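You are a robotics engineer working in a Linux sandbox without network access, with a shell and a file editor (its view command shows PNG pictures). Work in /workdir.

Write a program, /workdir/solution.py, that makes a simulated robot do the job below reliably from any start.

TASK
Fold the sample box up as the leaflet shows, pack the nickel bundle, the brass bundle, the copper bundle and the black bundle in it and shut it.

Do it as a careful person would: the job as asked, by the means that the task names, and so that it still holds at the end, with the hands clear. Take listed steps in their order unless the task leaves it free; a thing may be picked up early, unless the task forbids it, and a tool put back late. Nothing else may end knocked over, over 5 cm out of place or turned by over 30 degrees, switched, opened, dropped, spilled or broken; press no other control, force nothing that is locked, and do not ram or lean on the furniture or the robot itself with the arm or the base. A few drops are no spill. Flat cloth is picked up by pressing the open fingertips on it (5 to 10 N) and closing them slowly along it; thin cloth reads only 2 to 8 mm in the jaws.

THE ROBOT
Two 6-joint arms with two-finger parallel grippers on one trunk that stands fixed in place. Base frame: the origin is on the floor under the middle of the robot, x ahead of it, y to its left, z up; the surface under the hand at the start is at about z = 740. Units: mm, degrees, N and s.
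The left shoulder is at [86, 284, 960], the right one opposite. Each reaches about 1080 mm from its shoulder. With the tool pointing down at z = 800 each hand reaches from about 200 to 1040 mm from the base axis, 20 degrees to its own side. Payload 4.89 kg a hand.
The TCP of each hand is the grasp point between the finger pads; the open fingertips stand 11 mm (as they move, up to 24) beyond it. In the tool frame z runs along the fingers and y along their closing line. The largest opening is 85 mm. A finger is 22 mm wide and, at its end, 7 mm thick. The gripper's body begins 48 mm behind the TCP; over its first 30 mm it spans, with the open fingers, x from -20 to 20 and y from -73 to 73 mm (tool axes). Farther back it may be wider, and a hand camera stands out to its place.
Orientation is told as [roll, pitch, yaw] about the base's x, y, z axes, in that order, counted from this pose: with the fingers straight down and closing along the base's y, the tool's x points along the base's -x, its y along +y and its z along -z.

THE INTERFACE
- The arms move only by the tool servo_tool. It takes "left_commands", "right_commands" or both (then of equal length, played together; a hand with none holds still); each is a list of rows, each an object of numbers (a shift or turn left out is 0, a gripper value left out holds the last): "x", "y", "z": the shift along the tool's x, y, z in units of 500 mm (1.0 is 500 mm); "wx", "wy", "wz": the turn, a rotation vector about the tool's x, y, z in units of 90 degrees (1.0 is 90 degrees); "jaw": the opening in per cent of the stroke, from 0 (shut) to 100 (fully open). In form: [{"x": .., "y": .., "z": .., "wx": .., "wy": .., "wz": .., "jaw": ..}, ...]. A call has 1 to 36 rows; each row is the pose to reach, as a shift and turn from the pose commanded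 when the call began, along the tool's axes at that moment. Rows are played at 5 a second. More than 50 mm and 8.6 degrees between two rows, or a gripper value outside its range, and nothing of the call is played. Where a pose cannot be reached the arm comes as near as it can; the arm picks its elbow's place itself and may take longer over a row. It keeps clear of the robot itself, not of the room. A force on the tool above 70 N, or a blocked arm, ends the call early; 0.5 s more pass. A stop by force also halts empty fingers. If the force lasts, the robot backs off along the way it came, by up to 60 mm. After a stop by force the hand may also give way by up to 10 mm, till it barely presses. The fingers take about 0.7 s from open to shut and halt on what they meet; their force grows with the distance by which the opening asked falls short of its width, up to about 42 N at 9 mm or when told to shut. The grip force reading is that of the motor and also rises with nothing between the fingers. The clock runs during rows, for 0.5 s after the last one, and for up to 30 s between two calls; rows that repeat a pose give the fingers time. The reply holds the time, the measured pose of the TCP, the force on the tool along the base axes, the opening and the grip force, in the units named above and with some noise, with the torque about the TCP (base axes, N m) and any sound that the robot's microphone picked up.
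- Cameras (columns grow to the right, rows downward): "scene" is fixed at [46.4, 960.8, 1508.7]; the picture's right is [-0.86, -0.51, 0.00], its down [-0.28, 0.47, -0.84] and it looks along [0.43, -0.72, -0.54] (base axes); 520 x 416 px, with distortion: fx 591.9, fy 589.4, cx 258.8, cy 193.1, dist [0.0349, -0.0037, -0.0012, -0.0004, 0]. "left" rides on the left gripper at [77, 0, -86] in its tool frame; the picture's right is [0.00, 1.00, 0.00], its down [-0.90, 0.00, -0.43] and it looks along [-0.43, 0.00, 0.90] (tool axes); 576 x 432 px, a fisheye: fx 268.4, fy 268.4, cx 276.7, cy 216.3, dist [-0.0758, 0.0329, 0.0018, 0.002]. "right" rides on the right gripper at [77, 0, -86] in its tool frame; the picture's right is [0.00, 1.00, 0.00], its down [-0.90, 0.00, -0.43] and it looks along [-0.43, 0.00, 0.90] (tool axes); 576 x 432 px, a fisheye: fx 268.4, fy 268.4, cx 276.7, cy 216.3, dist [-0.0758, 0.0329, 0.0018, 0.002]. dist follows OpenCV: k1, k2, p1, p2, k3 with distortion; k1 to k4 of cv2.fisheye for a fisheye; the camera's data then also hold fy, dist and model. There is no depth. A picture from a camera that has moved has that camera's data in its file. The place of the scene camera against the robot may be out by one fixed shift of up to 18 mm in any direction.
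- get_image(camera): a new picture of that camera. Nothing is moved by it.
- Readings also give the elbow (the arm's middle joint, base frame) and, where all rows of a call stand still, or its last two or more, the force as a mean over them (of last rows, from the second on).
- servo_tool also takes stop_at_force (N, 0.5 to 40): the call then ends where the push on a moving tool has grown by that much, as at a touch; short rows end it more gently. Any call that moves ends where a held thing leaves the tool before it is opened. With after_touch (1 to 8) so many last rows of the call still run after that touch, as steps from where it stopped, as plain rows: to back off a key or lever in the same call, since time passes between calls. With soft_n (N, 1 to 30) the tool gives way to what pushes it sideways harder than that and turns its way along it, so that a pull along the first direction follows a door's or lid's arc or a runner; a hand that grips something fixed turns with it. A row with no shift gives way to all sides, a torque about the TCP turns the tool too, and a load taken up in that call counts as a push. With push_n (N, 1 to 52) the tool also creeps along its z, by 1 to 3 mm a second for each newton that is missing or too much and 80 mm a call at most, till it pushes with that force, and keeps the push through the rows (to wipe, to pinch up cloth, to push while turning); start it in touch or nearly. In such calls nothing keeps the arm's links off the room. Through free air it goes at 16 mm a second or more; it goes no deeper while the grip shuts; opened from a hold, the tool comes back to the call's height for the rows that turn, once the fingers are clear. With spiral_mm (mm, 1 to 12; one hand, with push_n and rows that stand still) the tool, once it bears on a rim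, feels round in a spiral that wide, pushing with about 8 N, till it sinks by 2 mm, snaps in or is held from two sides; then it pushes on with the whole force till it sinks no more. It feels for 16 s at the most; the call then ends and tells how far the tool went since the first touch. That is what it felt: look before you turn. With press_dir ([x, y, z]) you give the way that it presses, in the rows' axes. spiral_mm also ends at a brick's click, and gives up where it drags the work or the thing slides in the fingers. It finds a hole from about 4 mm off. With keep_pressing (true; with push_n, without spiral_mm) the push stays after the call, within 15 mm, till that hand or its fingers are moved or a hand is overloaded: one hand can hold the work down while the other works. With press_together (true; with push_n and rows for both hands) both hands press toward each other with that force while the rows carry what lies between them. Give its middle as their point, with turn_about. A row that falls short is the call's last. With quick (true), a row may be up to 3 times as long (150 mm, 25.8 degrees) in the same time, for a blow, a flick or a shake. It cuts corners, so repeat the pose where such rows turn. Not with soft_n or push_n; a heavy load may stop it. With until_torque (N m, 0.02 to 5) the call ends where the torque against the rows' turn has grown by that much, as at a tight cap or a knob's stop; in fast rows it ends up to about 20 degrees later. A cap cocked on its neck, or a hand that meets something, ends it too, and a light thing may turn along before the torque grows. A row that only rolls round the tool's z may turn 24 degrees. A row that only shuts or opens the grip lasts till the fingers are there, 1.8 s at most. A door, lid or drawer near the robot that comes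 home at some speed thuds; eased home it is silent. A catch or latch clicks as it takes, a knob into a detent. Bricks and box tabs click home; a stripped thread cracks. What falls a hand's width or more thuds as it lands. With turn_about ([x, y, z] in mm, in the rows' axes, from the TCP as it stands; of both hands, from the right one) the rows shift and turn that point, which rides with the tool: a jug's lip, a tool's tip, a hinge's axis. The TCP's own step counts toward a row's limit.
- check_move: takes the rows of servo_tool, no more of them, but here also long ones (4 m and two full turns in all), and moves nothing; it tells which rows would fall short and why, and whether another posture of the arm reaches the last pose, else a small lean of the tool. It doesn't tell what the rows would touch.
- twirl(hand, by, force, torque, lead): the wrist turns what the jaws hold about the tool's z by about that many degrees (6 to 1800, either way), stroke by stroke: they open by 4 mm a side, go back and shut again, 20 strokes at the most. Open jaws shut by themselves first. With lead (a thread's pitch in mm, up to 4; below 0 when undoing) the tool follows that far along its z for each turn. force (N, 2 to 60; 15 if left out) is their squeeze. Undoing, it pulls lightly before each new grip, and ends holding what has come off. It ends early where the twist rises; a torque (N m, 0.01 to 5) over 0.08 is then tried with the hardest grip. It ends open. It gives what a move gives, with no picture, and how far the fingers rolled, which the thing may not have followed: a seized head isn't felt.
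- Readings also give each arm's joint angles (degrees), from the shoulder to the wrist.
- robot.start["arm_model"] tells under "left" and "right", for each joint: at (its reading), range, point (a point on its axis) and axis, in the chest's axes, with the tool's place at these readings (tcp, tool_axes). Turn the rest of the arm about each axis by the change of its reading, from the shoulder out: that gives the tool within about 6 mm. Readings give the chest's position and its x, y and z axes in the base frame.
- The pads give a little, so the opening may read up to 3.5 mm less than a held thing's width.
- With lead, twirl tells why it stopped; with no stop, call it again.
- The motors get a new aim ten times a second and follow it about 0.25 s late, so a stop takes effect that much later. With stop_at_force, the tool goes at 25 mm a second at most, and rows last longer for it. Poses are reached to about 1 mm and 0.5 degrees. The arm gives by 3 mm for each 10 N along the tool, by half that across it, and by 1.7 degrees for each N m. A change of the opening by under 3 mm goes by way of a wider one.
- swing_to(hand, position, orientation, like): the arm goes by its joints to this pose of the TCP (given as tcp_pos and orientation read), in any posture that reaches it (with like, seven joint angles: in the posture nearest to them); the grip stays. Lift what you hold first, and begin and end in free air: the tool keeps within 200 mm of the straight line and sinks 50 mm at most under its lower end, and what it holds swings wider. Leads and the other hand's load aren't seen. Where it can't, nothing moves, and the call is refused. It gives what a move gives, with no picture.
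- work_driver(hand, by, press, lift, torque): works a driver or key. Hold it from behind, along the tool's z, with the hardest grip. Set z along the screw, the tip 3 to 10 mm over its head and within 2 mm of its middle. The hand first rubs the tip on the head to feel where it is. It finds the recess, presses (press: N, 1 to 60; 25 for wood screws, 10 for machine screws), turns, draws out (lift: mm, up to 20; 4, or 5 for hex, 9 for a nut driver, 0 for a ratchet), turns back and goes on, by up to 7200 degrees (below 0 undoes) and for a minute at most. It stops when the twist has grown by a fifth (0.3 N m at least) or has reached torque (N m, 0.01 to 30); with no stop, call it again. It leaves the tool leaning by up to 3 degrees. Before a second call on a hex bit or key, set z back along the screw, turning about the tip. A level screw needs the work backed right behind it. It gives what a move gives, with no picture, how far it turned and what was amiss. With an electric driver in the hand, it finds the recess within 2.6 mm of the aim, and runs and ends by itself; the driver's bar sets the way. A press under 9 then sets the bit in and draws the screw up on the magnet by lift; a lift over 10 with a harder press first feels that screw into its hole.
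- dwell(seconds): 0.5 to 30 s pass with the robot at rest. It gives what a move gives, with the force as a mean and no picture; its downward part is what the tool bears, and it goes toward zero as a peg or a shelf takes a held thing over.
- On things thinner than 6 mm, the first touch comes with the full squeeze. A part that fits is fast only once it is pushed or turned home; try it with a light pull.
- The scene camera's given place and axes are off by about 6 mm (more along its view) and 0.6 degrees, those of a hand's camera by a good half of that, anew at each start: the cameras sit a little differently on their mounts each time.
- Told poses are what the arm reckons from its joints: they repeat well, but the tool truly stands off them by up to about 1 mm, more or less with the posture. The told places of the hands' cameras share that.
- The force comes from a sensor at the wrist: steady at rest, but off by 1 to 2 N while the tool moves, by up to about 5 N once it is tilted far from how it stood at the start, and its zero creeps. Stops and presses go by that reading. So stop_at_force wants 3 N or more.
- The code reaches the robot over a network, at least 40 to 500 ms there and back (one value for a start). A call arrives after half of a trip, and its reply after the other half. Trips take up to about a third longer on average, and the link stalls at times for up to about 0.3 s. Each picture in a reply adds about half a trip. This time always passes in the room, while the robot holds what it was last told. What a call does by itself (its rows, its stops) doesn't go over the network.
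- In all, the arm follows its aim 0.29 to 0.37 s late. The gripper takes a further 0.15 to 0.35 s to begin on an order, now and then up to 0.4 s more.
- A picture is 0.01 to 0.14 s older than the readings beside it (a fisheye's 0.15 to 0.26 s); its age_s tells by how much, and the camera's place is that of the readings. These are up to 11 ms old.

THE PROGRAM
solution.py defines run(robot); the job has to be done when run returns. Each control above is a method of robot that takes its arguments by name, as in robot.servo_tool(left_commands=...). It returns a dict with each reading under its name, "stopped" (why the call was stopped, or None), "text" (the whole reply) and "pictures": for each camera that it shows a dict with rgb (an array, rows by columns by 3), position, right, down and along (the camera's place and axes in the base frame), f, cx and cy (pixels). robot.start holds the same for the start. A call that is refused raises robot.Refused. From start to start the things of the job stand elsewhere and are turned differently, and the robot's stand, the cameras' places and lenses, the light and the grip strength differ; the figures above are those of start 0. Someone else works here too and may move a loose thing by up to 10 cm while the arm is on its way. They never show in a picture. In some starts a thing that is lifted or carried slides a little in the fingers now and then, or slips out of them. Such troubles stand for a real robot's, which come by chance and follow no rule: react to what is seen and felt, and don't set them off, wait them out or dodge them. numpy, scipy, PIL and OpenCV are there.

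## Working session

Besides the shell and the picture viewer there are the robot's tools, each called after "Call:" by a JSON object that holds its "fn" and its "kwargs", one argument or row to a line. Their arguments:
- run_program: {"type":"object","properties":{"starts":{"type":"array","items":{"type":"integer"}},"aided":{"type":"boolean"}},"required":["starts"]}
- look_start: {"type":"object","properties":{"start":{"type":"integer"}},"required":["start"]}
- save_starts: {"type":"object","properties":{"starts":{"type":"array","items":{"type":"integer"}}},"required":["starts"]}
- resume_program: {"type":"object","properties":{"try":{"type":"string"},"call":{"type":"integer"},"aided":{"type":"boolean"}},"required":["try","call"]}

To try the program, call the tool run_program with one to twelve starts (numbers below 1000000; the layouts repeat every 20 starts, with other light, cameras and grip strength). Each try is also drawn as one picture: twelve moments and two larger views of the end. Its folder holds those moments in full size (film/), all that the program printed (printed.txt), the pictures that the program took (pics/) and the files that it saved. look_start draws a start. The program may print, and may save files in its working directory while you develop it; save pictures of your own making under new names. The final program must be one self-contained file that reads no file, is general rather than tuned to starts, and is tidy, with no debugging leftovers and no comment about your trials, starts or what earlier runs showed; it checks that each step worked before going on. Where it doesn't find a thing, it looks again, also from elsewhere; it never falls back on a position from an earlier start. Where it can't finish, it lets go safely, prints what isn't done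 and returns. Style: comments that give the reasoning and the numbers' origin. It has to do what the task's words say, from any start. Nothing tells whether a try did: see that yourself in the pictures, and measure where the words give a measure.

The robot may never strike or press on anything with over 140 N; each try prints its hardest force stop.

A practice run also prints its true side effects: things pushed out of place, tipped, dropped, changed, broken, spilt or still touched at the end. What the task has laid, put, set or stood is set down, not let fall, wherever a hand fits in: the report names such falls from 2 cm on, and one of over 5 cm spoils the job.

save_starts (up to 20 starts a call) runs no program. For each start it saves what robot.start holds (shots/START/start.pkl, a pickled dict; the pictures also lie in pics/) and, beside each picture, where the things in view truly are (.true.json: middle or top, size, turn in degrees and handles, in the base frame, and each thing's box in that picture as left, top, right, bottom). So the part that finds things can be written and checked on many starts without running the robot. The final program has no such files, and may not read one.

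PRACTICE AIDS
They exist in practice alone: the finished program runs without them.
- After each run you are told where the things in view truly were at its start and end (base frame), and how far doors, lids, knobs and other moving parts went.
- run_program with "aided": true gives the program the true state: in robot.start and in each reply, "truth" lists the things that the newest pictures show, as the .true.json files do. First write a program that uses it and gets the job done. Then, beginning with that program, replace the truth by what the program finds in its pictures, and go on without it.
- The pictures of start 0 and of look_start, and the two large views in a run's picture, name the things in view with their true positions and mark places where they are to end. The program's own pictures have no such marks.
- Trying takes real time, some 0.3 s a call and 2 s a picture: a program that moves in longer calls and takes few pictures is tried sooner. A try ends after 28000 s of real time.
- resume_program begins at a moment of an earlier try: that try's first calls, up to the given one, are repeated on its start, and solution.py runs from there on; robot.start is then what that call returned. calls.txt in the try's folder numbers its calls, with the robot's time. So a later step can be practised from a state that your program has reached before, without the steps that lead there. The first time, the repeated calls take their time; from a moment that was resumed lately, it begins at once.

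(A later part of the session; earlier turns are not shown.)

Call:
{"fn": "run_program", "kwargs": {
  "starts": [61,68,69,70,71,72,73,78,79,60,63,76]
}}

```text
start 61: the program ran to its end; ended at 776 s after 323 calls; force stops 0; side effects: none; picture: runs/039_start61/film.png
truly, at the start (base frame, mm): sample box middle [464.0, -105.0, 741.0], turned -21.0 degrees; nickel bundle middle [689.0, 156.0, 749.0], turned 87.0 degrees; sample box inside top [464.0, -103.0, 743.0], turned -21.0 degrees; brass bundle middle [673.0, 67.0, 749.0], turned 37.0 degrees; copper bundle middle [654.0, -178.0, 749.0], turned 77.0 degrees; black bundle middle [631.0, -285.0, 749.0], turned -102.0 degrees; sample box lid flap middle [555.0, 136.0, 741.0], turned to 0.0 degrees (shut 90.0, open 0.0); sample box right lid wing middle [609.0, 31.0, 741.0], turned to 0.0 degrees (shut 90.0, open 0.0); sample box lid middle [526.0, 60.0, 741.0], turned to 0.0 degrees (shut 90.0, open 0.0); green tray middle [760.0, -510.0, 755.0], turned -90.0 degrees; sample box right front ear middle [523.0, -226.0, 741.0], turned to -0.0 degrees (shut 90.0, open 0.0); yellow cloth middle [482.0, -592.0, 756.0], its own corners [[497.0, -432.0, 741.0], [476.0, -516.0, 741.0], [385.0, -706.0, 741.0], [559.0, -598.0, 741.0]], 36% lying open; sample box left lid wing middle [445.0, 94.0, 741.0], turned to 0.0 degrees (shut 90.0, open 0.0); sample box right back ear middle [587.0, -55.0, 741.0], turned to 0.0 degrees (shut 90.0, open 0.0); sample box inner wall middle [414.0, -236.0, 741.0], turned to 0.0 degrees (shut 90.0, open 0.0); box leaflet middle [853.0, -73.0, 873.0], turned -88.0 degrees
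truly, at the end (base frame, mm): sample box middle [471.0, -110.0, 741.0], turned -8.0 degrees; sample box inside top [471.0, -109.0, 743.0], turned -8.0 degrees; yellow cloth middle [482.0, -592.0, 756.0], its own corners [[497.0, -432.0, 741.0], [476.0, -516.0, 741.0], [385.0, -706.0, 741.0], [559.0, -598.0, 741.0]], 36% lying open; sample box wall top middle [461.0, -176.0, 785.0], turned to 78.9 degrees (shut 90.0, open 0.0); sample box front wall middle [461.0, -179.0, 763.0], turned to 89.4 degrees (shut 90.0, open 0.0); sample box inner wall middle [462.0, -172.0, 764.0], turned to 100.0 degrees (shut 90.0, open 0.0)
truly, parts that move: sample box lid flap turns from 90 (shut) to 0 (open) degrees: 0 at the start, 0 to 109.3 on the way, 86.5 at the end; sample box right lid wing turns from 90 (shut) to 0 (open) degrees: 0 at the start, 0 to 167.4 on the way, 90.3 at the end; sample box lid turns from 90 (shut) to 0 (open) degrees: 0 at the start, -0.2 to 93.4 on the way, 93.4 at the end; sample box right front ear turns from 90 (shut) to 0 (open) degrees: -0 at the start, -0.9 to 152.9 on the way, 89.5 at the end; sample box left lid wing turns from 90 (shut) to 0 (open) degrees: 0 at the start, 0 to 163.4 on the way, 95.8 at the end; sample box right back ear turns from 90 (shut) to 0 (open) degrees: 0 at the start, -0.8 to 154.6 on the way, 89.4 at the end; sample box inner wall turns from 90 (shut) to 0 (open) degrees: 0 at the start, 0 to 148.1 on the way, 100 at the end; sample box front wall turns from 90 (shut) to 0 (open) degrees: -0 at the start, -0.1 to 90.7 on the way, 89.4 at the end

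start 68: the program ran to its end; ended at 807 s after 321 calls; force stops 0; side effects: none; picture: runs/039_start68/film.png
truly, at the start (base frame, mm): sample box middle [397.0, 156.0, 741.0], turned -171.0 degrees; nickel bundle middle [610.0, 283.0, 749.0], turned 72.0 degrees; sample box inside top [397.0, 155.0, 743.0], turned -171.0 degrees; brass bundle middle [592.0, 197.0, 749.0], turned 24.0 degrees; copper bundle middle [584.0, -35.0, 749.0], turned -34.0 degrees; black bundle middle [565.0, -181.0, 749.0], turned -125.0 degrees; sample box lid flap middle [437.0, -98.0, 741.0], turned to 0.0 degrees (shut 90.0, open 0.0); sample box left lid wing middle [512.0, -7.0, 741.0], turned to 0.0 degrees (shut 90.0, open 0.0); sample box lid middle [425.0, -18.0, 741.0], turned to -0.0 degrees (shut 90.0, open 0.0); sample box left back ear middle [508.0, 83.0, 741.0], turned to 0.0 degrees (shut 90.0, open 0.0); sample box right lid wing middle [338.0, -34.0, 741.0], turned to 0.0 degrees (shut 90.0, open 0.0); sample box back wall middle [411.0, 67.0, 741.0], turned to -0.0 degrees (shut 90.0, open 0.0); sample box left front ear middle [479.0, 263.0, 741.0], turned to -0.0 degrees (shut 90.0, open 0.0); green tray middle [710.0, -360.0, 755.0], turned -90.0 degrees; box leaflet middle [805.0, 112.0, 873.0], turned -90.0 degrees; sample box right back ear middle [315.0, 52.0, 741.0], turned to 0.0 degrees (shut 90.0, open 0.0)
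truly, at the end (base frame, mm): sample box middle [426.0, 144.0, 741.0], turned 170.0 degrees; nickel bundle middle [477.0, 137.0, 752.0], turned -6.0 degrees; sample box inside top [426.0, 142.0, 743.0], turned 170.0 degrees; brass bundle middle [445.0, 142.0, 752.0], turned -9.0 degrees; copper bundle middle [380.0, 152.0, 752.0], turned 168.0 degrees; black bundle middle [412.0, 146.0, 752.0], turned 170.0 degrees; yellow cloth middle [432.0, -442.0, 756.0], its own corners [[447.0, -282.0, 741.0], [426.0, -366.0, 741.0], [335.0, -556.0, 741.0], [509.0, -448.0, 741.0]], 36% lying open; sample box wall top middle [437.0, 209.0, 785.0], turned to 77.1 degrees (shut 90.0, open 0.0); sample box front wall middle [438.0, 212.0, 763.0], turned to 89.5 degrees (shut 90.0, open 0.0); sample box inner wall middle [437.0, 205.0, 765.0], turned to 101.7 degrees (shut 90.0, open 0.0); sample box lid flap middle [436.0, 201.0, 763.0], turned to 87.6 degrees (shut 90.0, open 0.0)
truly, parts that move: sample box lid flap turns from 90 (shut) to 0 (open) degrees: 0 at the start, 0 to 106.1 on the way, 87.6 at the end; sample box left lid wing turns from 90 (shut) to 0 (open) degrees: 0 at the start, 0 to 164 on the way, 90.5 at the end; sample box lid turns from 90 (shut) to 0 (open) degrees: -0 at the start, -0.2 to 92.4 on the way, 92.4 at the end; sample box left back ear turns from 90 (shut) to 0 (open) degrees: 0 at the start, -0.8 to 155.4 on the way, 89.5 at the end; sample box right lid wing turns from 90 (shut) to 0 (open) degrees: 0 at the start, 0 to 162.8 on the way, 95.7 at the end; sample box back wall turns from 90 (shut) to 0 (open) degrees: -0 at the start, -1 to 90.6 on the way, 89.6 at the end; sample box left front ear turns from 90 (shut) to 0 (open) degrees: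 -0 at the start, -0.9 to 154.3 on the way, 89.6 at the end; sample box right back ear turns from 90 (shut) to 0 (open) degrees: 0 at the start, -0.4 to 155 on the way, 89.5 at the end

start 69: the program ran to its end; ended at 766 s after 314 calls; force stops 0; side effects: none; picture: runs/039_start69/film.png
truly, at the start (base frame, mm): sample box middle [453.0, 95.0, 741.0], turned -160.0 degrees; nickel bundle middle [663.0, 274.0, 749.0], turned -50.0 degrees; sample box inside top [454.0, 94.0, 743.0], turned -160.0 degrees; brass bundle middle [707.0, 31.0, 749.0], turned 83.0 degrees; copper bundle middle [667.0, -75.0, 749.0], turned -170.0 degrees; black bundle middle [633.0, -191.0, 749.0], turned -36.0 degrees; sample box lid flap middle [542.0, -146.0, 741.0], turned to 0.0 degrees (shut 90.0, open 0.0); sample box left front ear middle [514.0, 216.0, 741.0], turned to -0.0 degrees (shut 90.0, open 0.0); sample box lid middle [514.0, -70.0, 741.0], turned to 0.0 degrees (shut 90.0, open 0.0); sample box right lid wing middle [432.0, -103.0, 741.0], turned to 0.0 degrees (shut 90.0, open 0.0); sample box left lid wing middle [598.0, -43.0, 741.0], turned to 0.0 degrees (shut 90.0, open 0.0); sample box left side middle [546.0, 129.0, 741.0], turned to 0.0 degrees (shut 90.0, open 0.0); sample box back wall middle [485.0, 10.0, 741.0], turned to -0.0 degrees (shut 90.0, open 0.0); sample box right back ear middle [393.0, -23.0, 741.0], turned to 0.0 degrees (shut 90.0, open 0.0); sample box left back ear middle [576.0, 44.0, 741.0], turned to 0.0 degrees (shut 90.0, open 0.0); sample box inner wall middle [405.0, 227.0, 741.0], turned to 0.0 degrees (shut 90.0, open 0.0)
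truly, at the end (base frame, mm): sample box middle [459.0, 95.0, 741.0], turned -167.0 degrees; nickel bundle middle [510.0, 108.0, 752.0], turned -163.0 degrees; sample box inside top [459.0, 94.0, 743.0], turned -167.0 degrees; brass bundle middle [477.0, 100.0, 752.0], turned 15.0 degrees; copper bundle middle [413.0, 85.0, 752.0], turned -169.0 degrees; black bundle middle [445.0, 92.0, 752.0], turned -167.0 degrees; yellow cloth middle [482.0, -492.0, 756.0], its own corners [[497.0, -332.0, 741.0], [476.0, -416.0, 741.0], [385.0, -606.0, 741.0], [559.0, -498.0, 741.0]], 36% lying open; sample box wall top middle [444.0, 160.0, 785.0], turned to 75.9 degrees (shut 90.0, open 0.0)
truly, parts that move: sample box lid flap turns from 90 (shut) to 0 (open) degrees: 0 at the start, 0 to 102.9 on the way, 87.5 at the end; sample box left front ear turns from 90 (shut) to 0 (open) degrees: -0 at the start, -1.3 to 152.7 on the way, 89.6 at the end; sample box lid turns from 90 (shut) to 0 (open) degrees: 0 at the start, -0.2 to 92.5 on the way, 92.5 at the end; sample box right lid wing turns from 90 (shut) to 0 (open) degrees: 0 at the start, 0 to 165.2 on the way, 97.2 at the end; sample box left lid wing turns from 90 (shut) to 0 (open) degrees: 0 at the start, 0 to 164.2 on the way, 90.5 at the end; sample box left side turns from 90 (shut) to 0 (open) degrees: 0 at the start, 0 to 134.9 on the way, 89.3 at the end; sample box back wall turns from 90 (shut) to 0 (open) degrees: -0 at the start, -0.7 to 90.6 on the way, 89.4 at the end; sample box right back ear turns from 90 (shut) to 0 (open) degrees: 0 at the start, -1.3 to 156 on the way, 89.5 at the end

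start 70: the program ran to its end; ended at 895 s after 353 calls; force stops 0; side effects: none; picture: runs/039_start70/film.png
truly, at the start (base frame, mm): sample box middle [455.0, 182.0, 741.0], turned 172.0 degrees; nickel bundle middle [668.0, 4.0, 749.0], turned 179.0 degrees; sample box inside top [454.0, 181.0, 743.0], turned 172.0 degrees; brass bundle middle [632.0, 128.0, 749.0], turned -63.0 degrees; copper bundle middle [583.0, -46.0, 749.0], turned 29.0 degrees; black bundle middle [616.0, -153.0, 749.0], turned -43.0 degrees; sample box left front ear middle [565.0, 260.0, 741.0], turned to -0.0 degrees (shut 90.0, open 0.0); sample box left side middle [552.0, 168.0, 741.0], turned to 0.0 degrees (shut 90.0, open 0.0); sample box wall top middle [471.0, 297.0, 741.0], turned to 0.0 degrees (shut 90.0, open 0.0); sample box front wall middle [467.0, 272.0, 741.0], turned to -0.0 degrees (shut 90.0, open 0.0); sample box inner wall middle [474.0, 321.0, 741.0], turned to 0.0 degrees (shut 90.0, open 0.0); sample box left back ear middle [539.0, 79.0, 741.0], turned to 0.0 degrees (shut 90.0, open 0.0); sample box left lid wing middle [517.0, -7.0, 741.0], turned to 0.0 degrees (shut 90.0, open 0.0); sample box lid flap middle [419.0, -72.0, 741.0], turned to 0.0 degrees (shut 90.0, open 0.0); sample box right front ear middle [371.0, 288.0, 741.0], turned to -0.0 degrees (shut 90.0, open 0.0); sample box back wall middle [442.0, 92.0, 741.0], turned to -0.0 degrees (shut 90.0, open 0.0)
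truly, at the end (base frame, mm): sample box middle [448.0, 211.0, 741.0], turned 173.0 degrees; nickel bundle middle [503.0, 201.0, 752.0], turned 173.0 degrees; sample box inside top [448.0, 210.0, 743.0], turned 173.0 degrees; brass bundle middle [471.0, 205.0, 752.0], turned 173.0 degrees; copper bundle middle [398.0, 219.0, 752.0], turned -8.0 degrees; black bundle middle [434.0, 214.0, 752.0], turned 173.0 degrees; yellow cloth middle [432.0, -492.0, 756.0], its own corners [[447.0, -332.0, 741.0], [426.0, -416.0, 741.0], [335.0, -606.0, 741.0], [509.0, -498.0, 741.0]], 36% lying open; sample box wall top middle [457.0, 277.0, 785.0], turned to 77.1 degrees (shut 90.0, open 0.0); sample box front wall middle [457.0, 280.0, 763.0], turned to 89.5 degrees (shut 90.0, open 0.0); sample box inner wall middle [456.0, 273.0, 765.0], turned to 101.7 degrees (shut 90.0, open 0.0); sample box lid flap middle [456.0, 269.0, 761.0], turned to 83.9 degrees (shut 90.0, open 0.0); sample box right side middle [373.0, 221.0, 763.0], turned to 91.7 degrees (shut 90.0, open 0.0); sample box right lid wing middle [378.0, 215.0, 765.0], turned to 94.7 degrees (shut 90.0, open 0.0); sample box lid middle [447.0, 204.0, 781.0], turned to 95.7 degrees (shut 90.0, open 0.0); sample box left side middle [523.0, 202.0, 763.0], turned to 91.7 degrees (shut 90.0, open 0.0); sample box left lid wing middle [518.0, 197.0, 765.0], turned to 95.0 degrees (shut 90.0, open 0.0)
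truly, parts that move: sample box left front ear turns from 90 (shut) to 0 (open) degrees: -0 at the start, -1.6 to 153.6 on the way, 89.6 at the end; sample box left side turns from 90 (shut) to 0 (open) degrees: 0 at the start, 0 to 135.1 on the way, 91.7 at the end; sample box wall top turns from 90 (shut) to 0 (open) degrees: 0 at the start, 0 to 80 on the way, 77.1 at the end; sample box front wall turns from 90 (shut) to 0 (open) degrees: -0 at the start, -0.1 to 90.7 on the way, 89.5 at the end; sample box inner wall turns from 90 (shut) to 0 (open) degrees: 0 at the start, 0 to 148.4 on the way, 101.7 at the end; sample box left back ear turns from 90 (shut) to 0 (open) degrees: 0 at the start, -1.6 to 154.7 on the way, 89.4 at the end; sample box left lid wing turns from 90 (shut) to 0 (open) degrees: 0 at the start, 0 to 163.8 on the way, 95 at the end; sample box lid flap turns from 90 (shut) to 0 (open) degrees: 0 at the start, 0 to 110.8 on the way, 83.9 at the end

start 71: the program ran to its end; ended at 724 s after 323 calls; force stops 0; side effects: none; picture: runs/039_start71/film.png
truly, at the start (base frame, mm): sample box middle [336.0, 80.0, 741.0], turned -175.0 degrees; nickel bundle middle [538.0, 266.0, 749.0], turned 164.0 degrees; sample box inside top [336.0, 78.0, 743.0], turned -175.0 degrees; brass bundle middle [577.0, 124.0, 749.0], turned 112.0 degrees; copper bundle middle [522.0, -17.0, 749.0], turned -43.0 degrees; black bundle middle [545.0, -126.0, 749.0], turned -115.0 degrees; box leaflet middle [770.0, 1.0, 873.0], turned -79.0 degrees; sample box left lid wing middle [439.0, -91.0, 741.0], turned to 0.0 degrees (shut 90.0, open 0.0); sample box left back ear middle [441.0, -2.0, 741.0], turned to 0.0 degrees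 (shut 90.0, open 0.0); sample box lid flap middle [358.0, -176.0, 741.0], turned to 0.0 degrees (shut 90.0, open 0.0); sample box lid middle [351.0, -96.0, 741.0], turned to -0.0 degrees (shut 90.0, open 0.0); sample box left side middle [434.0, 88.0, 741.0], turned to 0.0 degrees (shut 90.0, open 0.0); sample box back wall middle [344.0, -11.0, 741.0], turned to -0.0 degrees (shut 90.0, open 0.0); green tray middle [660.0, -410.0, 755.0], turned -90.0 degrees
truly, at the end (base frame, mm): sample box middle [352.0, 68.0, 741.0], turned 178.0 degrees; nickel bundle middle [402.0, 66.0, 752.0], turned 178.0 degrees; sample box inside top [352.0, 67.0, 743.0], turned 178.0 degrees; brass bundle middle [374.0, 67.0, 752.0], turned 1.0 degrees; copper bundle middle [301.0, 70.0, 752.0], turned 178.0 degrees; black bundle middle [338.0, 70.0, 752.0], turned 179.0 degrees; yellow cloth middle [382.0, -492.0, 756.0], its own corners [[397.0, -332.0, 741.0], [376.0, -416.0, 741.0], [285.0, -606.0, 741.0], [459.0, -498.0, 741.0]], 36% lying open; green tray middle [660.0, -410.0, 755.0], turned -90.0 degrees
truly, parts that move: sample box left lid wing turns from 90 (shut) to 0 (open) degrees: 0 at the start, 0 to 163.5 on the way, 90.4 at the end; sample box left back ear turns from 90 (shut) to 0 (open) degrees: 0 at the start, -0.6 to 153 on the way, 89.5 at the end; sample box lid flap turns from 90 (shut) to 0 (open) degrees: 0 at the start, 0 to 106 on the way, 87.6 at the end; sample box lid turns from 90 (shut) to 0 (open) degrees: -0 at the start, -0.2 to 92.5 on the way, 92.5 at the end; sample box left side turns from 90 (shut) to 0 (open) degrees: 0 at the start, 0 to 134.5 on the way, 89.3 at the end; sample box back wall turns from 90 (shut) to 0 (open) degrees: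 -0 at the start, -1 to 90.6 on the way, 89.5 at the end; sample box left front ear turns from 90 (shut) to 0 (open) degrees: -0 at the start, -0.6 to 156.5 on the way, 89.6 at the end; sample box wall top turns from 90 (shut) to 0 (open) degrees: -0 at the start, -0 to 80.2 on the way, 76.9 at the end

start 72: the program ran to its end; ended at 691 s after 303 calls; force stops 0; side effects: none; picture: runs/039_start72/film.png
truly, at the start (base frame, mm): sample box middle [398.0, -57.0, 741.0], turned 158.0 degrees; nickel bundle middle [514.0, 192.0, 749.0], turned -156.0 degrees; sample box inside top [398.0, -59.0, 743.0], turned 158.0 degrees; brass bundle middle [639.0, 70.0, 749.0], turned 176.0 degrees; copper bundle middle [664.0, -48.0, 749.0], turned -65.0 degrees; black bundle middle [618.0, -213.0, 749.0], turned 66.0 degrees; green tray middle [710.0, -510.0, 755.0], turned -90.0 degrees; box leaflet middle [836.0, -51.0, 873.0], turned -88.0 degrees; sample box left back ear middle [454.0, -178.0, 741.0], turned to 0.0 degrees (shut 90.0, open 0.0); sample box left lid wing middle [411.0, -256.0, 741.0], turned to 0.0 degrees (shut 90.0, open 0.0); sample box left side middle [489.0, -95.0, 741.0], turned to 0.0 degrees (shut 90.0, open 0.0); light switch rocker middle [985.0, -100.0, 1243.0], turned to -7.0 degrees (shut -7.0, open 7.0); sample box inner wall middle [452.0, 72.0, 741.0], turned to 0.0 degrees (shut 90.0, open 0.0); sample box left front ear middle [524.0, -9.0, 741.0], turned to -0.0 degrees (shut 90.0, open 0.0); sample box wall top middle [442.0, 50.0, 741.0], turned to -0.0 degrees (shut 90.0, open 0.0)
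truly, at the end (base frame, mm): sample box middle [427.0, -28.0, 741.0], turned 175.0 degrees; nickel bundle middle [478.0, -30.0, 752.0], turned 176.0 degrees; sample box inside top [427.0, -29.0, 743.0], turned 175.0 degrees; brass bundle middle [447.0, -28.0, 752.0], turned 178.0 degrees; copper bundle middle [377.0, -22.0, 752.0], turned 173.0 degrees; black bundle middle [412.0, -24.0, 752.0], turned -4.0 degrees; yellow cloth middle [432.0, -592.0, 756.0], its own corners [[448.0, -432.0, 741.0], [426.0, -516.0, 741.0], [335.0, -706.0, 741.0], [510.0, -598.0, 741.0]], 36% lying open; green tray middle [710.0, -510.0, 755.0], turned -90.0 degrees
truly, parts that move: sample box left back ear turns from 90 (shut) to 0 (open) degrees: 0 at the start, -0.6 to 152.6 on the way, 89.5 at the end; sample box left lid wing turns from 90 (shut) to 0 (open) degrees: 0 at the start, 0 to 163.7 on the way, 90.4 at the end; sample box left side turns from 90 (shut) to 0 (open) degrees: 0 at the start, 0 to 134.5 on the way, 89.4 at the end; light switch rocker turns from -7 (shut) to 7 (open) degrees: -7 at the start, -7 to -7 on the way, -7 at the end; sample box inner wall turns from 90 (shut) to 0 (open) degrees: 0 at the start, 0 to 146.1 on the way, 91.7 at the end; sample box left front ear turns from 90 (shut) to 0 (open) degrees: -0 at the start, -0.6 to 155.9 on the way, 89.5 at the end; sample box wall top turns from 90 (shut) to 0 (open) degrees: -0 at the start, -0 to 90.7 on the way, 87.4 at the end; sample box back wall turns from 90 (shut) to 0 (open) degrees: -0 at the start, -1.1 to 90.6 on the way, 89.4 at the end

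start 73: the program ran to its end; ended at 778 s after 329 calls; force stops 0; side effects: none; picture: runs/039_start73/film.png
truly, at the start (base frame, mm): sample box middle [446.0, -1.0, 741.0], turned 153.0 degrees; nickel bundle middle [673.0, 295.0, 749.0], turned 77.0 degrees; sample box inside top [445.0, -3.0, 743.0], turned 153.0 degrees; brass bundle middle [676.0, 54.0, 749.0], turned 164.0 degrees; copper bundle middle [646.0, -51.0, 749.0], turned -164.0 degrees; black bundle middle [590.0, -180.0, 749.0], turned -20.0 degrees; sample box left back ear middle [492.0, -126.0, 741.0], turned to 0.0 degrees (shut 90.0, open 0.0); sample box left lid wing middle [443.0, -201.0, 741.0], turned to 0.0 degrees (shut 90.0, open 0.0); sample box left side middle [533.0, -46.0, 741.0], turned to -0.0 degrees (shut 90.0, open 0.0); sample box back wall middle [405.0, -82.0, 741.0], turned to -0.0 degrees (shut 90.0, open 0.0); sample box lid middle [366.0, -158.0, 741.0], turned to 0.0 degrees (shut 90.0, open 0.0); sample box left front ear middle [575.0, 37.0, 741.0], turned to -0.0 degrees (shut 90.0, open 0.0); sample box lid flap middle [329.0, -230.0, 741.0], turned to 0.0 degrees (shut 90.0, open 0.0); sample box right lid wing middle [286.0, -121.0, 741.0], turned to 0.0 degrees (shut 90.0, open 0.0); sample box right back ear middle [318.0, -37.0, 741.0], turned to 0.0 degrees (shut 90.0, open 0.0); sample box front wall middle [487.0, 80.0, 741.0], turned to -0.0 degrees (shut 90.0, open 0.0)
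truly, at the end (base frame, mm): sample box middle [453.0, -3.0, 741.0], turned 167.0 degrees; nickel bundle middle [507.0, -14.0, 752.0], turned -11.0 degrees; sample box inside top [452.0, -5.0, 743.0], turned 167.0 degrees; brass bundle middle [472.0, -7.0, 752.0], turned 169.0 degrees; copper bundle middle [408.0, 8.0, 752.0], turned 166.0 degrees; black bundle middle [440.0, -1.0, 752.0], turned 167.0 degrees; yellow cloth middle [482.0, -492.0, 756.0], its own corners [[497.0, -332.0, 741.0], [476.0, -416.0, 741.0], [385.0, -606.0, 741.0], [559.0, -498.0, 741.0]], 36% lying open
truly, parts that move: sample box left back ear turns from 90 (shut) to 0 (open) degrees: 0 at the start, -0.2 to 153.8 on the way, 89.5 at the end; sample box left lid wing turns from 90 (shut) to 0 (open) degrees: 0 at the start, 0 to 163.7 on the way, 90.3 at the end; sample box left side turns from 90 (shut) to 0 (open) degrees: -0 at the start, -0 to 134.2 on the way, 89.3 at the end; sample box back wall turns from 90 (shut) to 0 (open) degrees: -0 at the start, -0.9 to 90.6 on the way, 89.6 at the end; sample box lid turns from 90 (shut) to 0 (open) degrees: 0 at the start, -1.6 to 92.4 on the way, 92.4 at the end; sample box left front ear turns from 90 (shut) to 0 (open) degrees: -0 at the start, -0.2 to 154.6 on the way, 89.6 at the end; sample box lid flap turns from 90 (shut) to 0 (open) degrees: 0 at the start, 0 to 103.4 on the way, 87.5 at the end; sample box right lid wing turns from 90 (shut) to 0 (open) degrees: 0 at the start, 0 to 164.5 on the way, 96.5 at the end

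start 78: the program ran to its end; ended at 746 s after 323 calls; force stops 0; side effects: none; picture: runs/039_start78/film.png
truly, at the start (base frame, mm): sample box middle [331.0, -7.0, 741.0], turned 174.0 degrees; nickel bundle middle [535.0, 246.0, 749.0], turned 132.0 degrees; sample box inside top [331.0, -9.0, 743.0], turned 174.0 degrees; brass bundle middle [555.0, 40.0, 749.0], turned -69.0 degrees; copper bundle middle [578.0, -176.0, 749.0], turned 23.0 degrees; black bundle middle [469.0, -243.0, 749.0], turned 158.0 degrees; box leaflet middle [775.0, 13.0, 873.0], turned -81.0 degrees; green tray middle [660.0, -410.0, 755.0], turned -90.0 degrees; sample box left lid wing middle [401.0, -194.0, 741.0], turned to 0.0 degrees (shut 90.0, open 0.0); yellow cloth middle [382.0, -492.0, 756.0], its own corners [[398.0, -332.0, 741.0], [376.0, -416.0, 741.0], [285.0, -606.0, 741.0], [460.0, -498.0, 741.0]], 36% lying open; sample box left front ear middle [438.0, 75.0, 741.0], turned to -0.0 degrees (shut 90.0, open 0.0); sample box lid flap middle [305.0, -263.0, 741.0], turned to 0.0 degrees (shut 90.0, open 0.0); sample box left back ear middle [419.0, -107.0, 741.0], turned to 0.0 degrees (shut 90.0, open 0.0); sample box lid middle [313.0, -183.0, 741.0], turned to 0.0 degrees (shut 90.0, open 0.0); sample box left side middle [429.0, -17.0, 741.0], turned to 0.0 degrees (shut 90.0, open 0.0); sample box inner wall middle [345.0, 132.0, 741.0], turned to 0.0 degrees (shut 90.0, open 0.0)
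truly, at the end (base frame, mm): sample box middle [358.0, 38.0, 741.0], turned -175.0 degrees; nickel bundle middle [414.0, 43.0, 752.0], turned 6.0 degrees; sample box inside top [358.0, 37.0, 743.0], turned -175.0 degrees; brass bundle middle [384.0, 45.0, 752.0], turned -171.0 degrees; copper bundle middle [308.0, 36.0, 752.0], turned 3.0 degrees; black bundle middle [346.0, 39.0, 752.0], turned 5.0 degrees; yellow cloth middle [382.0, -492.0, 756.0], its own corners [[398.0, -332.0, 741.0], [376.0, -416.0, 741.0], [285.0, -606.0, 741.0], [460.0, -498.0, 741.0]], 36% lying open; green tray middle [660.0, -410.0, 755.0], turned -90.0 degrees
truly, parts that move: sample box left lid wing turns from 90 (shut) to 0 (open) degrees: 0 at the start, 0 to 163.9 on the way, 90 at the end; sample box left front ear turns from 90 (shut) to 0 (open) degrees: -0 at the start, -2.6 to 152.6 on the way, 89.6 at the end; sample box lid flap turns from 90 (shut) to 0 (open) degrees: 0 at the start, 0 to 111 on the way, 87.6 at the end; sample box left back ear turns from 90 (shut) to 0 (open) degrees: 0 at the start, -2.6 to 151.8 on the way, 89.5 at the end; sample box lid turns from 90 (shut) to 0 (open) degrees: 0 at the start, -0.7 to 92.5 on the way, 92.5 at the end; sample box left side turns from 90 (shut) to 0 (open) degrees: 0 at the start, 0 to 135.6 on the way, 89.3 at the end; sample box inner wall turns from 90 (shut) to 0 (open) degrees: 0 at the start, 0 to 147.4 on the way, 102.1 at the end; sample box back wall turns from 90 (shut) to 0 (open) degrees: -0 at the start, -0.7 to 90.6 on the way, 89.5 at the end

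start 79: the program ran to its end; ended at 709 s after 303 calls; force stops 0; side effects: none; picture: runs/039_start79/film.png
truly, at the start (base frame, mm): sample box middle [488.0, 83.0, 741.0], turned -164.0 degrees; nickel bundle middle [688.0, 46.0, 749.0], turned 140.0 degrees; sample box inside top [488.0, 82.0, 743.0], turned -164.0 degrees; brass bundle middle [680.0, -94.0, 749.0], turned -148.0 degrees; copper bundle middle [653.0, 228.0, 749.0], turned 4.0 degrees; black bundle middle [643.0, -199.0, 749.0], turned 112.0 degrees; sample box left front ear middle [557.0, 199.0, 741.0], turned to -0.0 degrees (shut 90.0, open 0.0); sample box left side middle [582.0, 110.0, 741.0], turned to 0.0 degrees (shut 90.0, open 0.0); sample box front wall middle [463.0, 171.0, 741.0], turned to -0.0 degrees (shut 90.0, open 0.0); sample box wall top middle [456.0, 195.0, 741.0], turned to -0.0 degrees (shut 90.0, open 0.0); sample box inner wall middle [450.0, 218.0, 741.0], turned to 0.0 degrees (shut 90.0, open 0.0); sample box lid flap middle [557.0, -164.0, 741.0], turned to 0.0 degrees (shut 90.0, open 0.0); sample box left back ear middle [606.0, 23.0, 741.0], turned to 0.0 degrees (shut 90.0, open 0.0); sample box lid middle [535.0, -86.0, 741.0], turned to -0.0 degrees (shut 90.0, open 0.0); sample box left lid wing middle [621.0, -65.0, 741.0], turned to 0.0 degrees (shut 90.0, open 0.0); sample box right lid wing middle [451.0, -113.0, 741.0], turned to 0.0 degrees (shut 90.0, open 0.0)
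truly, at the end (base frame, mm): sample box middle [494.0, 88.0, 741.0], turned -177.0 degrees; nickel bundle middle [550.0, 92.0, 752.0], turned 3.0 degrees; sample box inside top [494.0, 86.0, 743.0], turned -177.0 degrees; brass bundle middle [515.0, 89.0, 752.0], turned -175.0 degrees; copper bundle middle [445.0, 86.0, 752.0], turned 2.0 degrees; black bundle middle [480.0, 88.0, 752.0], turned 3.0 degrees; yellow cloth middle [482.0, -542.0, 756.0], its own corners [[497.0, -382.0, 741.0], [476.0, -466.0, 741.0], [385.0, -656.0, 741.0], [559.0, -548.0, 741.0]], 36% lying open
truly, parts that move: sample box left front ear turns from 90 (shut) to 0 (open) degrees: -0 at the start, -0.1 to 150.5 on the way, 89.6 at the end; sample box left side turns from 90 (shut) to 0 (open) degrees: 0 at the start, 0 to 134.1 on the way, 89.3 at the end; sample box front wall turns from 90 (shut) to 0 (open) degrees: -0 at the start, -0.1 to 90.7 on the way, 89.5 at the end; sample box wall top turns from 90 (shut) to 0 (open) degrees: -0 at the start, -0 to 80.4 on the way, 77.3 at the end; sample box inner wall turns from 90 (shut) to 0 (open) degrees: 0 at the start, 0 to 146.9 on the way, 101.5 at the end; sample box lid flap turns from 90 (shut) to 0 (open) degrees: 0 at the start, 0 to 108.5 on the way, 86.9 at the end; sample box left back ear turns from 90 (shut) to 0 (open) degrees: 0 at the start, -0.1 to 154.2 on the way, 89.5 at the end; sample box lid turns from 90 (shut) to 0 (open) degrees: -0 at the start, -3.2 to 93 on the way, 93 at the end

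start 60: the program ran to its end; ended at 623 s after 282 calls; force stops 0; side effects: none; picture: runs/039_start60/film.png
truly, at the start (base frame, mm): sample box middle [458.0, -19.0, 741.0], turned -35.0 degrees; nickel bundle middle [695.0, 134.0, 749.0], turned 13.0 degrees; sample box inside top [459.0, -18.0, 743.0], turned -35.0 degrees; brass bundle middle [644.0, 275.0, 749.0], turned -3.0 degrees; copper bundle middle [718.0, -100.0, 749.0], turned 3.0 degrees; black bundle middle [636.0, -118.0, 749.0], turned -45.0 degrees; sample box right front ear middle [484.0, -151.0, 741.0], turned to -0.0 degrees (shut 90.0, open 0.0); sample box right side middle [538.0, -76.0, 741.0], turned to 0.0 degrees (shut 90.0, open 0.0); sample box lid flap middle [607.0, 191.0, 741.0], turned to 0.0 degrees (shut 90.0, open 0.0); sample box left lid wing middle [490.0, 178.0, 741.0], turned to 0.0 degrees (shut 90.0, open 0.0); sample box front wall middle [406.0, -93.0, 741.0], turned to -0.0 degrees (shut 90.0, open 0.0); sample box wall top middle [391.0, -113.0, 741.0], turned to -0.0 degrees (shut 90.0, open 0.0); sample box lid middle [560.0, 125.0, 741.0], turned to 0.0 degrees (shut 90.0, open 0.0); sample box right back ear middle [590.0, -2.0, 741.0], turned to 0.0 degrees (shut 90.0, open 0.0); sample box inner wall middle [377.0, -133.0, 741.0], turned to 0.0 degrees (shut 90.0, open 0.0); sample box right lid wing middle [633.0, 76.0, 741.0], turned to 0.0 degrees (shut 90.0, open 0.0)
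truly, at the end (base frame, mm): sample box middle [480.0, 11.0, 742.0], turned -26.0 degrees; nickel bundle middle [695.0, 134.0, 749.0], turned 13.0 degrees; sample box inside top [480.0, 12.0, 743.0], turned -26.0 degrees; brass bundle middle [649.0, 280.0, 749.0], turned 6.0 degrees; copper bundle middle [718.0, -100.0, 749.0], turned 3.0 degrees; black bundle middle [636.0, -118.0, 749.0], turned -45.0 degrees; sample box wall top middle [438.0, -75.0, 780.0], turned to 35.4 degrees (shut 90.0, open 0.0); sample box inner wall middle [447.0, -56.0, 787.0], turned to 78.8 degrees (shut 90.0, open 0.0); sample box right back ear middle [559.0, 48.0, 766.0], turned to 85.4 degrees (shut 90.0, open 0.0); sample box left front ear middle [403.0, -28.0, 766.0], turned to 85.4 degrees (shut 90.0, open 0.0); sample box front wall middle [444.0, -63.0, 759.0], turned to 53.3 degrees (shut 90.0, open 0.0); sample box right side middle [551.0, -24.0, 763.0], turned to 82.7 degrees (shut 90.0, open 0.0); sample box right front ear middle [497.0, -73.0, 766.0], turned to 84.9 degrees (shut 90.0, open 0.0); sample box left back ear middle [459.0, 94.0, 766.0], turned to 88.4 degrees (shut 90.0, open 0.0); sample box back wall middle [519.0, 92.0, 742.0], turned to -0.0 degrees (shut 90.0, open 0.0); sample box left side middle [408.0, 45.0, 763.0], turned to 82.6 degrees (shut 90.0, open 0.0)
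truly, parts that move: sample box right front ear turns from 90 (shut) to 0 (open) degrees: -0 at the start, -2 to 152.5 on the way, 84.9 at the end; sample box right side turns from 90 (shut) to 0 (open) degrees: 0 at the start, 0 to 135.3 on the way, 82.7 at the end; sample box lid flap turns from 90 (shut) to 0 (open) degrees: 0 at the start, 0 to 0 on the way, 0 at the end; sample box left lid wing turns from 90 (shut) to 0 (open) degrees: 0 at the start, 0 to 0 on the way, 0 at the end; sample box front wall turns from 90 (shut) to 0 (open) degrees: -0 at the start, -0.2 to 91.1 on the way, 53.3 at the end; sample box wall top turns from 90 (shut) to 0 (open) degrees: -0 at the start, -0 to 73.5 on the way, 35.4 at the end; sample box lid turns from 90 (shut) to 0 (open) degrees: 0 at the start, -0.1 to 0.1 on the way, -0.1 at the end; sample box right back ear turns from 90 (shut) to 0 (open) degrees: 0 at the start, -2 to 150.9 on the way, 85.4 at the end

start 63: the program ran to its end; ended at 779 s after 319 calls; force stops 0; side effects: none; picture: runs/039_start63/film.png
truly, at the start (base frame, mm): sample box middle [343.0, 58.0, 741.0], turned 8.0 degrees; nickel bundle middle [507.0, 214.0, 749.0], turned -140.0 degrees; sample box inside top [343.0, 60.0, 743.0], turned 8.0 degrees; brass bundle middle [538.0, -18.0, 749.0], turned 57.0 degrees; copper bundle middle [554.0, -268.0, 749.0], turned -124.0 degrees; black bundle middle [496.0, -168.0, 749.0], turned -22.0 degrees; box leaflet middle [747.0, 39.0, 873.0], turned -97.0 degrees; green tray middle [660.0, -460.0, 755.0], turned -90.0 degrees; sample box right back ear middle [427.0, 161.0, 741.0], turned to 0.0 degrees (shut 90.0, open 0.0); sample box right lid wing middle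 [404.0, 248.0, 741.0], turned to 0.0 degrees (shut 90.0, open 0.0); sample box right side middle [440.0, 72.0, 741.0], turned to -0.0 degrees (shut 90.0, open 0.0); sample box right front ear middle [453.0, -20.0, 741.0], turned to -0.0 degrees (shut 90.0, open 0.0); yellow cloth middle [382.0, -542.0, 756.0], its own corners [[397.0, -382.0, 741.0], [376.0, -466.0, 741.0], [285.0, -656.0, 741.0], [459.0, -548.0, 741.0]], 36% lying open; sample box inner wall middle [363.0, -81.0, 741.0], turned to 0.0 degrees (shut 90.0, open 0.0); sample box back wall middle [330.0, 148.0, 741.0], turned to 0.0 degrees (shut 90.0, open 0.0); sample box lid middle [317.0, 232.0, 741.0], turned to 0.0 degrees (shut 90.0, open 0.0)
truly, at the end (base frame, mm): sample box middle [326.0, -22.0, 741.0], turned -21.0 degrees; sample box inside top [326.0, -21.0, 743.0], turned -21.0 degrees; yellow cloth middle [382.0, -542.0, 756.0], its own corners [[397.0, -382.0, 741.0], [376.0, -466.0, 741.0], [285.0, -656.0, 741.0], [459.0, -548.0, 741.0]], 36% lying open; green tray middle [660.0, -460.0, 755.0], turned -90.0 degrees
truly, parts that move: sample box right back ear turns from 90 (shut) to 0 (open) degrees: 0 at the start, -1.9 to 155.2 on the way, 89.4 at the end; sample box right lid wing turns from 90 (shut) to 0 (open) degrees: 0 at the start, 0 to 164.9 on the way, 89.9 at the end; sample box right side turns from 90 (shut) to 0 (open) degrees: -0 at the start, -0 to 135.3 on the way, 89.4 at the end; sample box right front ear turns from 90 (shut) to 0 (open) degrees: -0 at the start, -2 to 154.1 on the way, 89.5 at the end; sample box inner wall turns from 90 (shut) to 0 (open) degrees: 0 at the start, 0 to 149.2 on the way, 100.3 at the end; sample box back wall turns from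 90 (shut) to 0 (open) degrees: 0 at the start, -0.8 to 90.6 on the way, 88.9 at the end; sample box lid turns from 90 (shut) to 0 (open) degrees: 0 at the start, -0.2 to 93.2 on the way, 93.2 at the end; sample box lid flap turns from 90 (shut) to 0 (open) degrees: 0 at the start, 0 to 105.7 on the way, 86.5 at the end

start 76: the program ran to its end; ended at 762 s after 326 calls; force stops 0; side effects: sample box lid is still touched; sample box flap is still touched; sample box left dust is still touched; picture: runs/039_start76/film.png
truly, at the start (base frame, mm): sample box middle [411.0, 92.0, 741.0], turned 160.0 degrees; nickel bundle middle [607.0, 133.0, 749.0], turned 121.0 degrees; sample box inside top [410.0, 91.0, 743.0], turned 160.0 degrees; brass bundle middle [584.0, -4.0, 749.0], turned -162.0 degrees; copper bundle middle [596.0, -103.0, 749.0], turned 77.0 degrees; black bundle middle [565.0, -206.0, 749.0], turned -170.0 degrees; box leaflet middle [776.0, -54.0, 873.0], turned -91.0 degrees; sample box left lid wing middle [431.0, -106.0, 741.0], turned to 0.0 degrees (shut 90.0, open 0.0); sample box left back ear middle [471.0, -26.0, 741.0], turned to 0.0 degrees (shut 90.0, open 0.0); green tray middle [710.0, -460.0, 755.0], turned -90.0 degrees; sample box left front ear middle [535.0, 145.0, 741.0], turned to -0.0 degrees (shut 90.0, open 0.0); sample box lid flap middle [321.0, -149.0, 741.0], turned to 0.0 degrees (shut 90.0, open 0.0); sample box lid middle [350.0, -73.0, 741.0], turned to 0.0 degrees (shut 90.0, open 0.0); sample box inner wall middle [460.0, 224.0, 741.0], turned to 0.0 degrees (shut 90.0, open 0.0); sample box wall top middle [451.0, 201.0, 741.0], turned to -0.0 degrees (shut 90.0, open 0.0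); sample box left side middle [503.0, 58.0, 741.0], turned to 0.0 degrees (shut 90.0, open 0.0)
truly, at the end (base frame, mm): sample box middle [370.0, -456.0, 801.0], turned -180.0 degrees; nickel bundle middle [420.0, -435.0, 810.0], turned 0.0 degrees; sample box inside top [370.0, -457.0, 803.0], turned -180.0 degrees; brass bundle middle [395.0, -436.0, 803.0], turned 179.0 degrees; copper bundle middle [320.0, -436.0, 785.0], turned 0.0 degrees; black bundle middle [357.0, -437.0, 795.0], turned -180.0 degrees; sample box lid flap middle [320.0, -520.0, 1010.0], turned to 77.9 degrees (shut 90.0, open 0.0); sample box left lid wing middle [404.0, -515.0, 964.0], turned to 94.5 degrees (shut 90.0, open 0.0); sample box lid middle [336.0, -531.0, 944.0], turned to 16.6 degrees (shut 90.0, open 0.0); sample box right lid wing middle [267.0, -516.0, 931.0], turned to 97.1 degrees (shut 90.0, open 0.0); sample box left back ear middle [408.0, -495.0, 870.0], turned to 87.9 degrees (shut 90.0, open 0.0); sample box back wall middle [356.0, -518.0, 862.0], turned to 30.3 degrees (shut 90.0, open 0.0); sample box right back ear middle [306.0, -495.0, 845.0], turned to 88.7 degrees (shut 90.0, open 0.0); sample box left side middle [441.0, -442.0, 836.0], turned to 88.6 degrees (shut 90.0, open 0.0); sample box right side middle [292.0, -444.0, 799.0], turned to 89.2 degrees (shut 90.0, open 0.0); sample box wall top middle [371.0, -378.0, 794.0], turned to 79.5 degrees (shut 90.0, open 0.0)
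truly, parts that move: sample box left lid wing turns from 90 (shut) to 0 (open) degrees: 0 at the start, 0 to 162.1 on the way, 94.5 at the end; sample box left back ear turns from 90 (shut) to 0 (open) degrees: 0 at the start, -2 to 152.2 on the way, 87.9 at the end; sample box left front ear turns from 90 (shut) to 0 (open) degrees: -0 at the start, -2.1 to 153.4 on the way, 89.5 at the end; sample box lid flap turns from 90 (shut) to 0 (open) degrees: 0 at the start, 0 to 114.6 on the way, 77.9 at the end; sample box lid turns from 90 (shut) to 0 (open) degrees: 0 at the start, -0.2 to 73.7 on the way, 16.6 at the end; sample box inner wall turns from 90 (shut) to 0 (open) degrees: 0 at the start, 0 to 151.5 on the way, 99 at the end; sample box wall top turns from 90 (shut) to 0 (open) degrees: -0 at the start, -0 to 82.1 on the way, 79.5 at the end; sample box left side turns from 90 (shut) to 0 (open) degrees: 0 at the start, 0 to 135.3 on the way, 88.6 at the end
```

```bash
cd /workdir; ./S 039 | grep -v '== end\|move' | cut -c1-200; W=150 ./P 039/76 19 70
```

```text
--- runs/039_start60
9: !! HITCH the tabs did not click into their slots
9: !! HITCH the tabs did not click into their slots
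9: !! HITCH the tabs did not click into their slots
9: !! HITCH the tabs did not click into their slots
9: !! FAILED roll the front wall over and latch it Hitch('the tabs did not click into their slots') 
--- runs/039_start61
20: == DONE [776s/1382]
--- runs/039_start63
18: !! HITCH the black bundle does not lie in its row
18: !! HITCH a finger came down on something at the black bundle
20: == DONE [779s/1445]
--- runs/039_start68
20: == DONE [807s/1497]
--- runs/039_start69
20: == DONE [766s/1388]
--- runs/039_start70
19: !! HITCH the box is not to be seen
20: == DONE [894s/1561]
--- runs/039_start71
20: == DONE [724s/1397]
--- runs/039_start72
20: == DONE [691s/1389]
--- runs/039_start73
9: !! HITCH the tabs did not click into their slots
20: == DONE [778s/1499]
--- runs/039_start76
20: == DONE [762s/1466]
--- runs/039_start78
20: == DONE [746s/1388]
--- runs/039_start79
20: == DONE [709s/1396]
== step 19 call 309 shut the lid  [708s/1355]
#310 711s inspect:862  F(-85.4,-10.6,144.1) F(0,1,1) |  
#311 711s inspect:863 LOOK |  
  fit 0.86 [409.5  94.7 263.3] 
#312 716s shut_lid:1380  F(0.3,-135.6,65.1) F(-0,1,1) R(-44.7,235.4,83.8) F(5,-4,0) j75.6 |  
#313 722s shut_lid:1381  R(-44.7,40.8,90.4) F(5,-2,1) j75.6 |  
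#314 725s shut_lid:1382  R(-44.7,41.3,44.7) F(4,-1,2) j75.9 |  
#315 727s shut_lid:1384  F(0.4,-101.2,55.5) F(0,-0,1) |  
#316 730s shut_lid:1390  F(-0.3,-67.4,47.4) F(0,-6,4) R(-44.7,42.7,48.6) F(6,1,5) j75.9 |  
#317 732s shut_lid:1391  R(-44.8,41.0,41.3) F(6,1,9) j76.4 |  
#318 735s shut_lid:1392  F(0.4,-130.9,95.2) F(1,1,1) |  
#319 738s shut_lid:1393  R(-45.0,40.9,36.3) F(8,7,34) j79.7 |  
#320 747s shut_lid:1394 dwell |  
#321 749s shut_lid:1395  R(-44.9,39.7,40.1) F(2,0,3) j75.9 |  
#322 751s shut_lid:1396  R(-44.6,39.5,160.2) F(3,-2,0) j75.6 |  
#323 755s stand_back:926  F(-0.1,-279.7,219.4) F(1,1,1) |  
#324 757s inspect:862  R(-86.8,189.0,145.1) F(2,-3,0) j35.1 |  
#325 757s inspect:863 LOOK |  
  fit 0.11 [423.7  91.9 262.7] 
  fit 0.58 [423.8  -3.5 264.3] 
  bend lid 89.0 true None
== step 20 call 325 take the hands away  [757s/1454]
```

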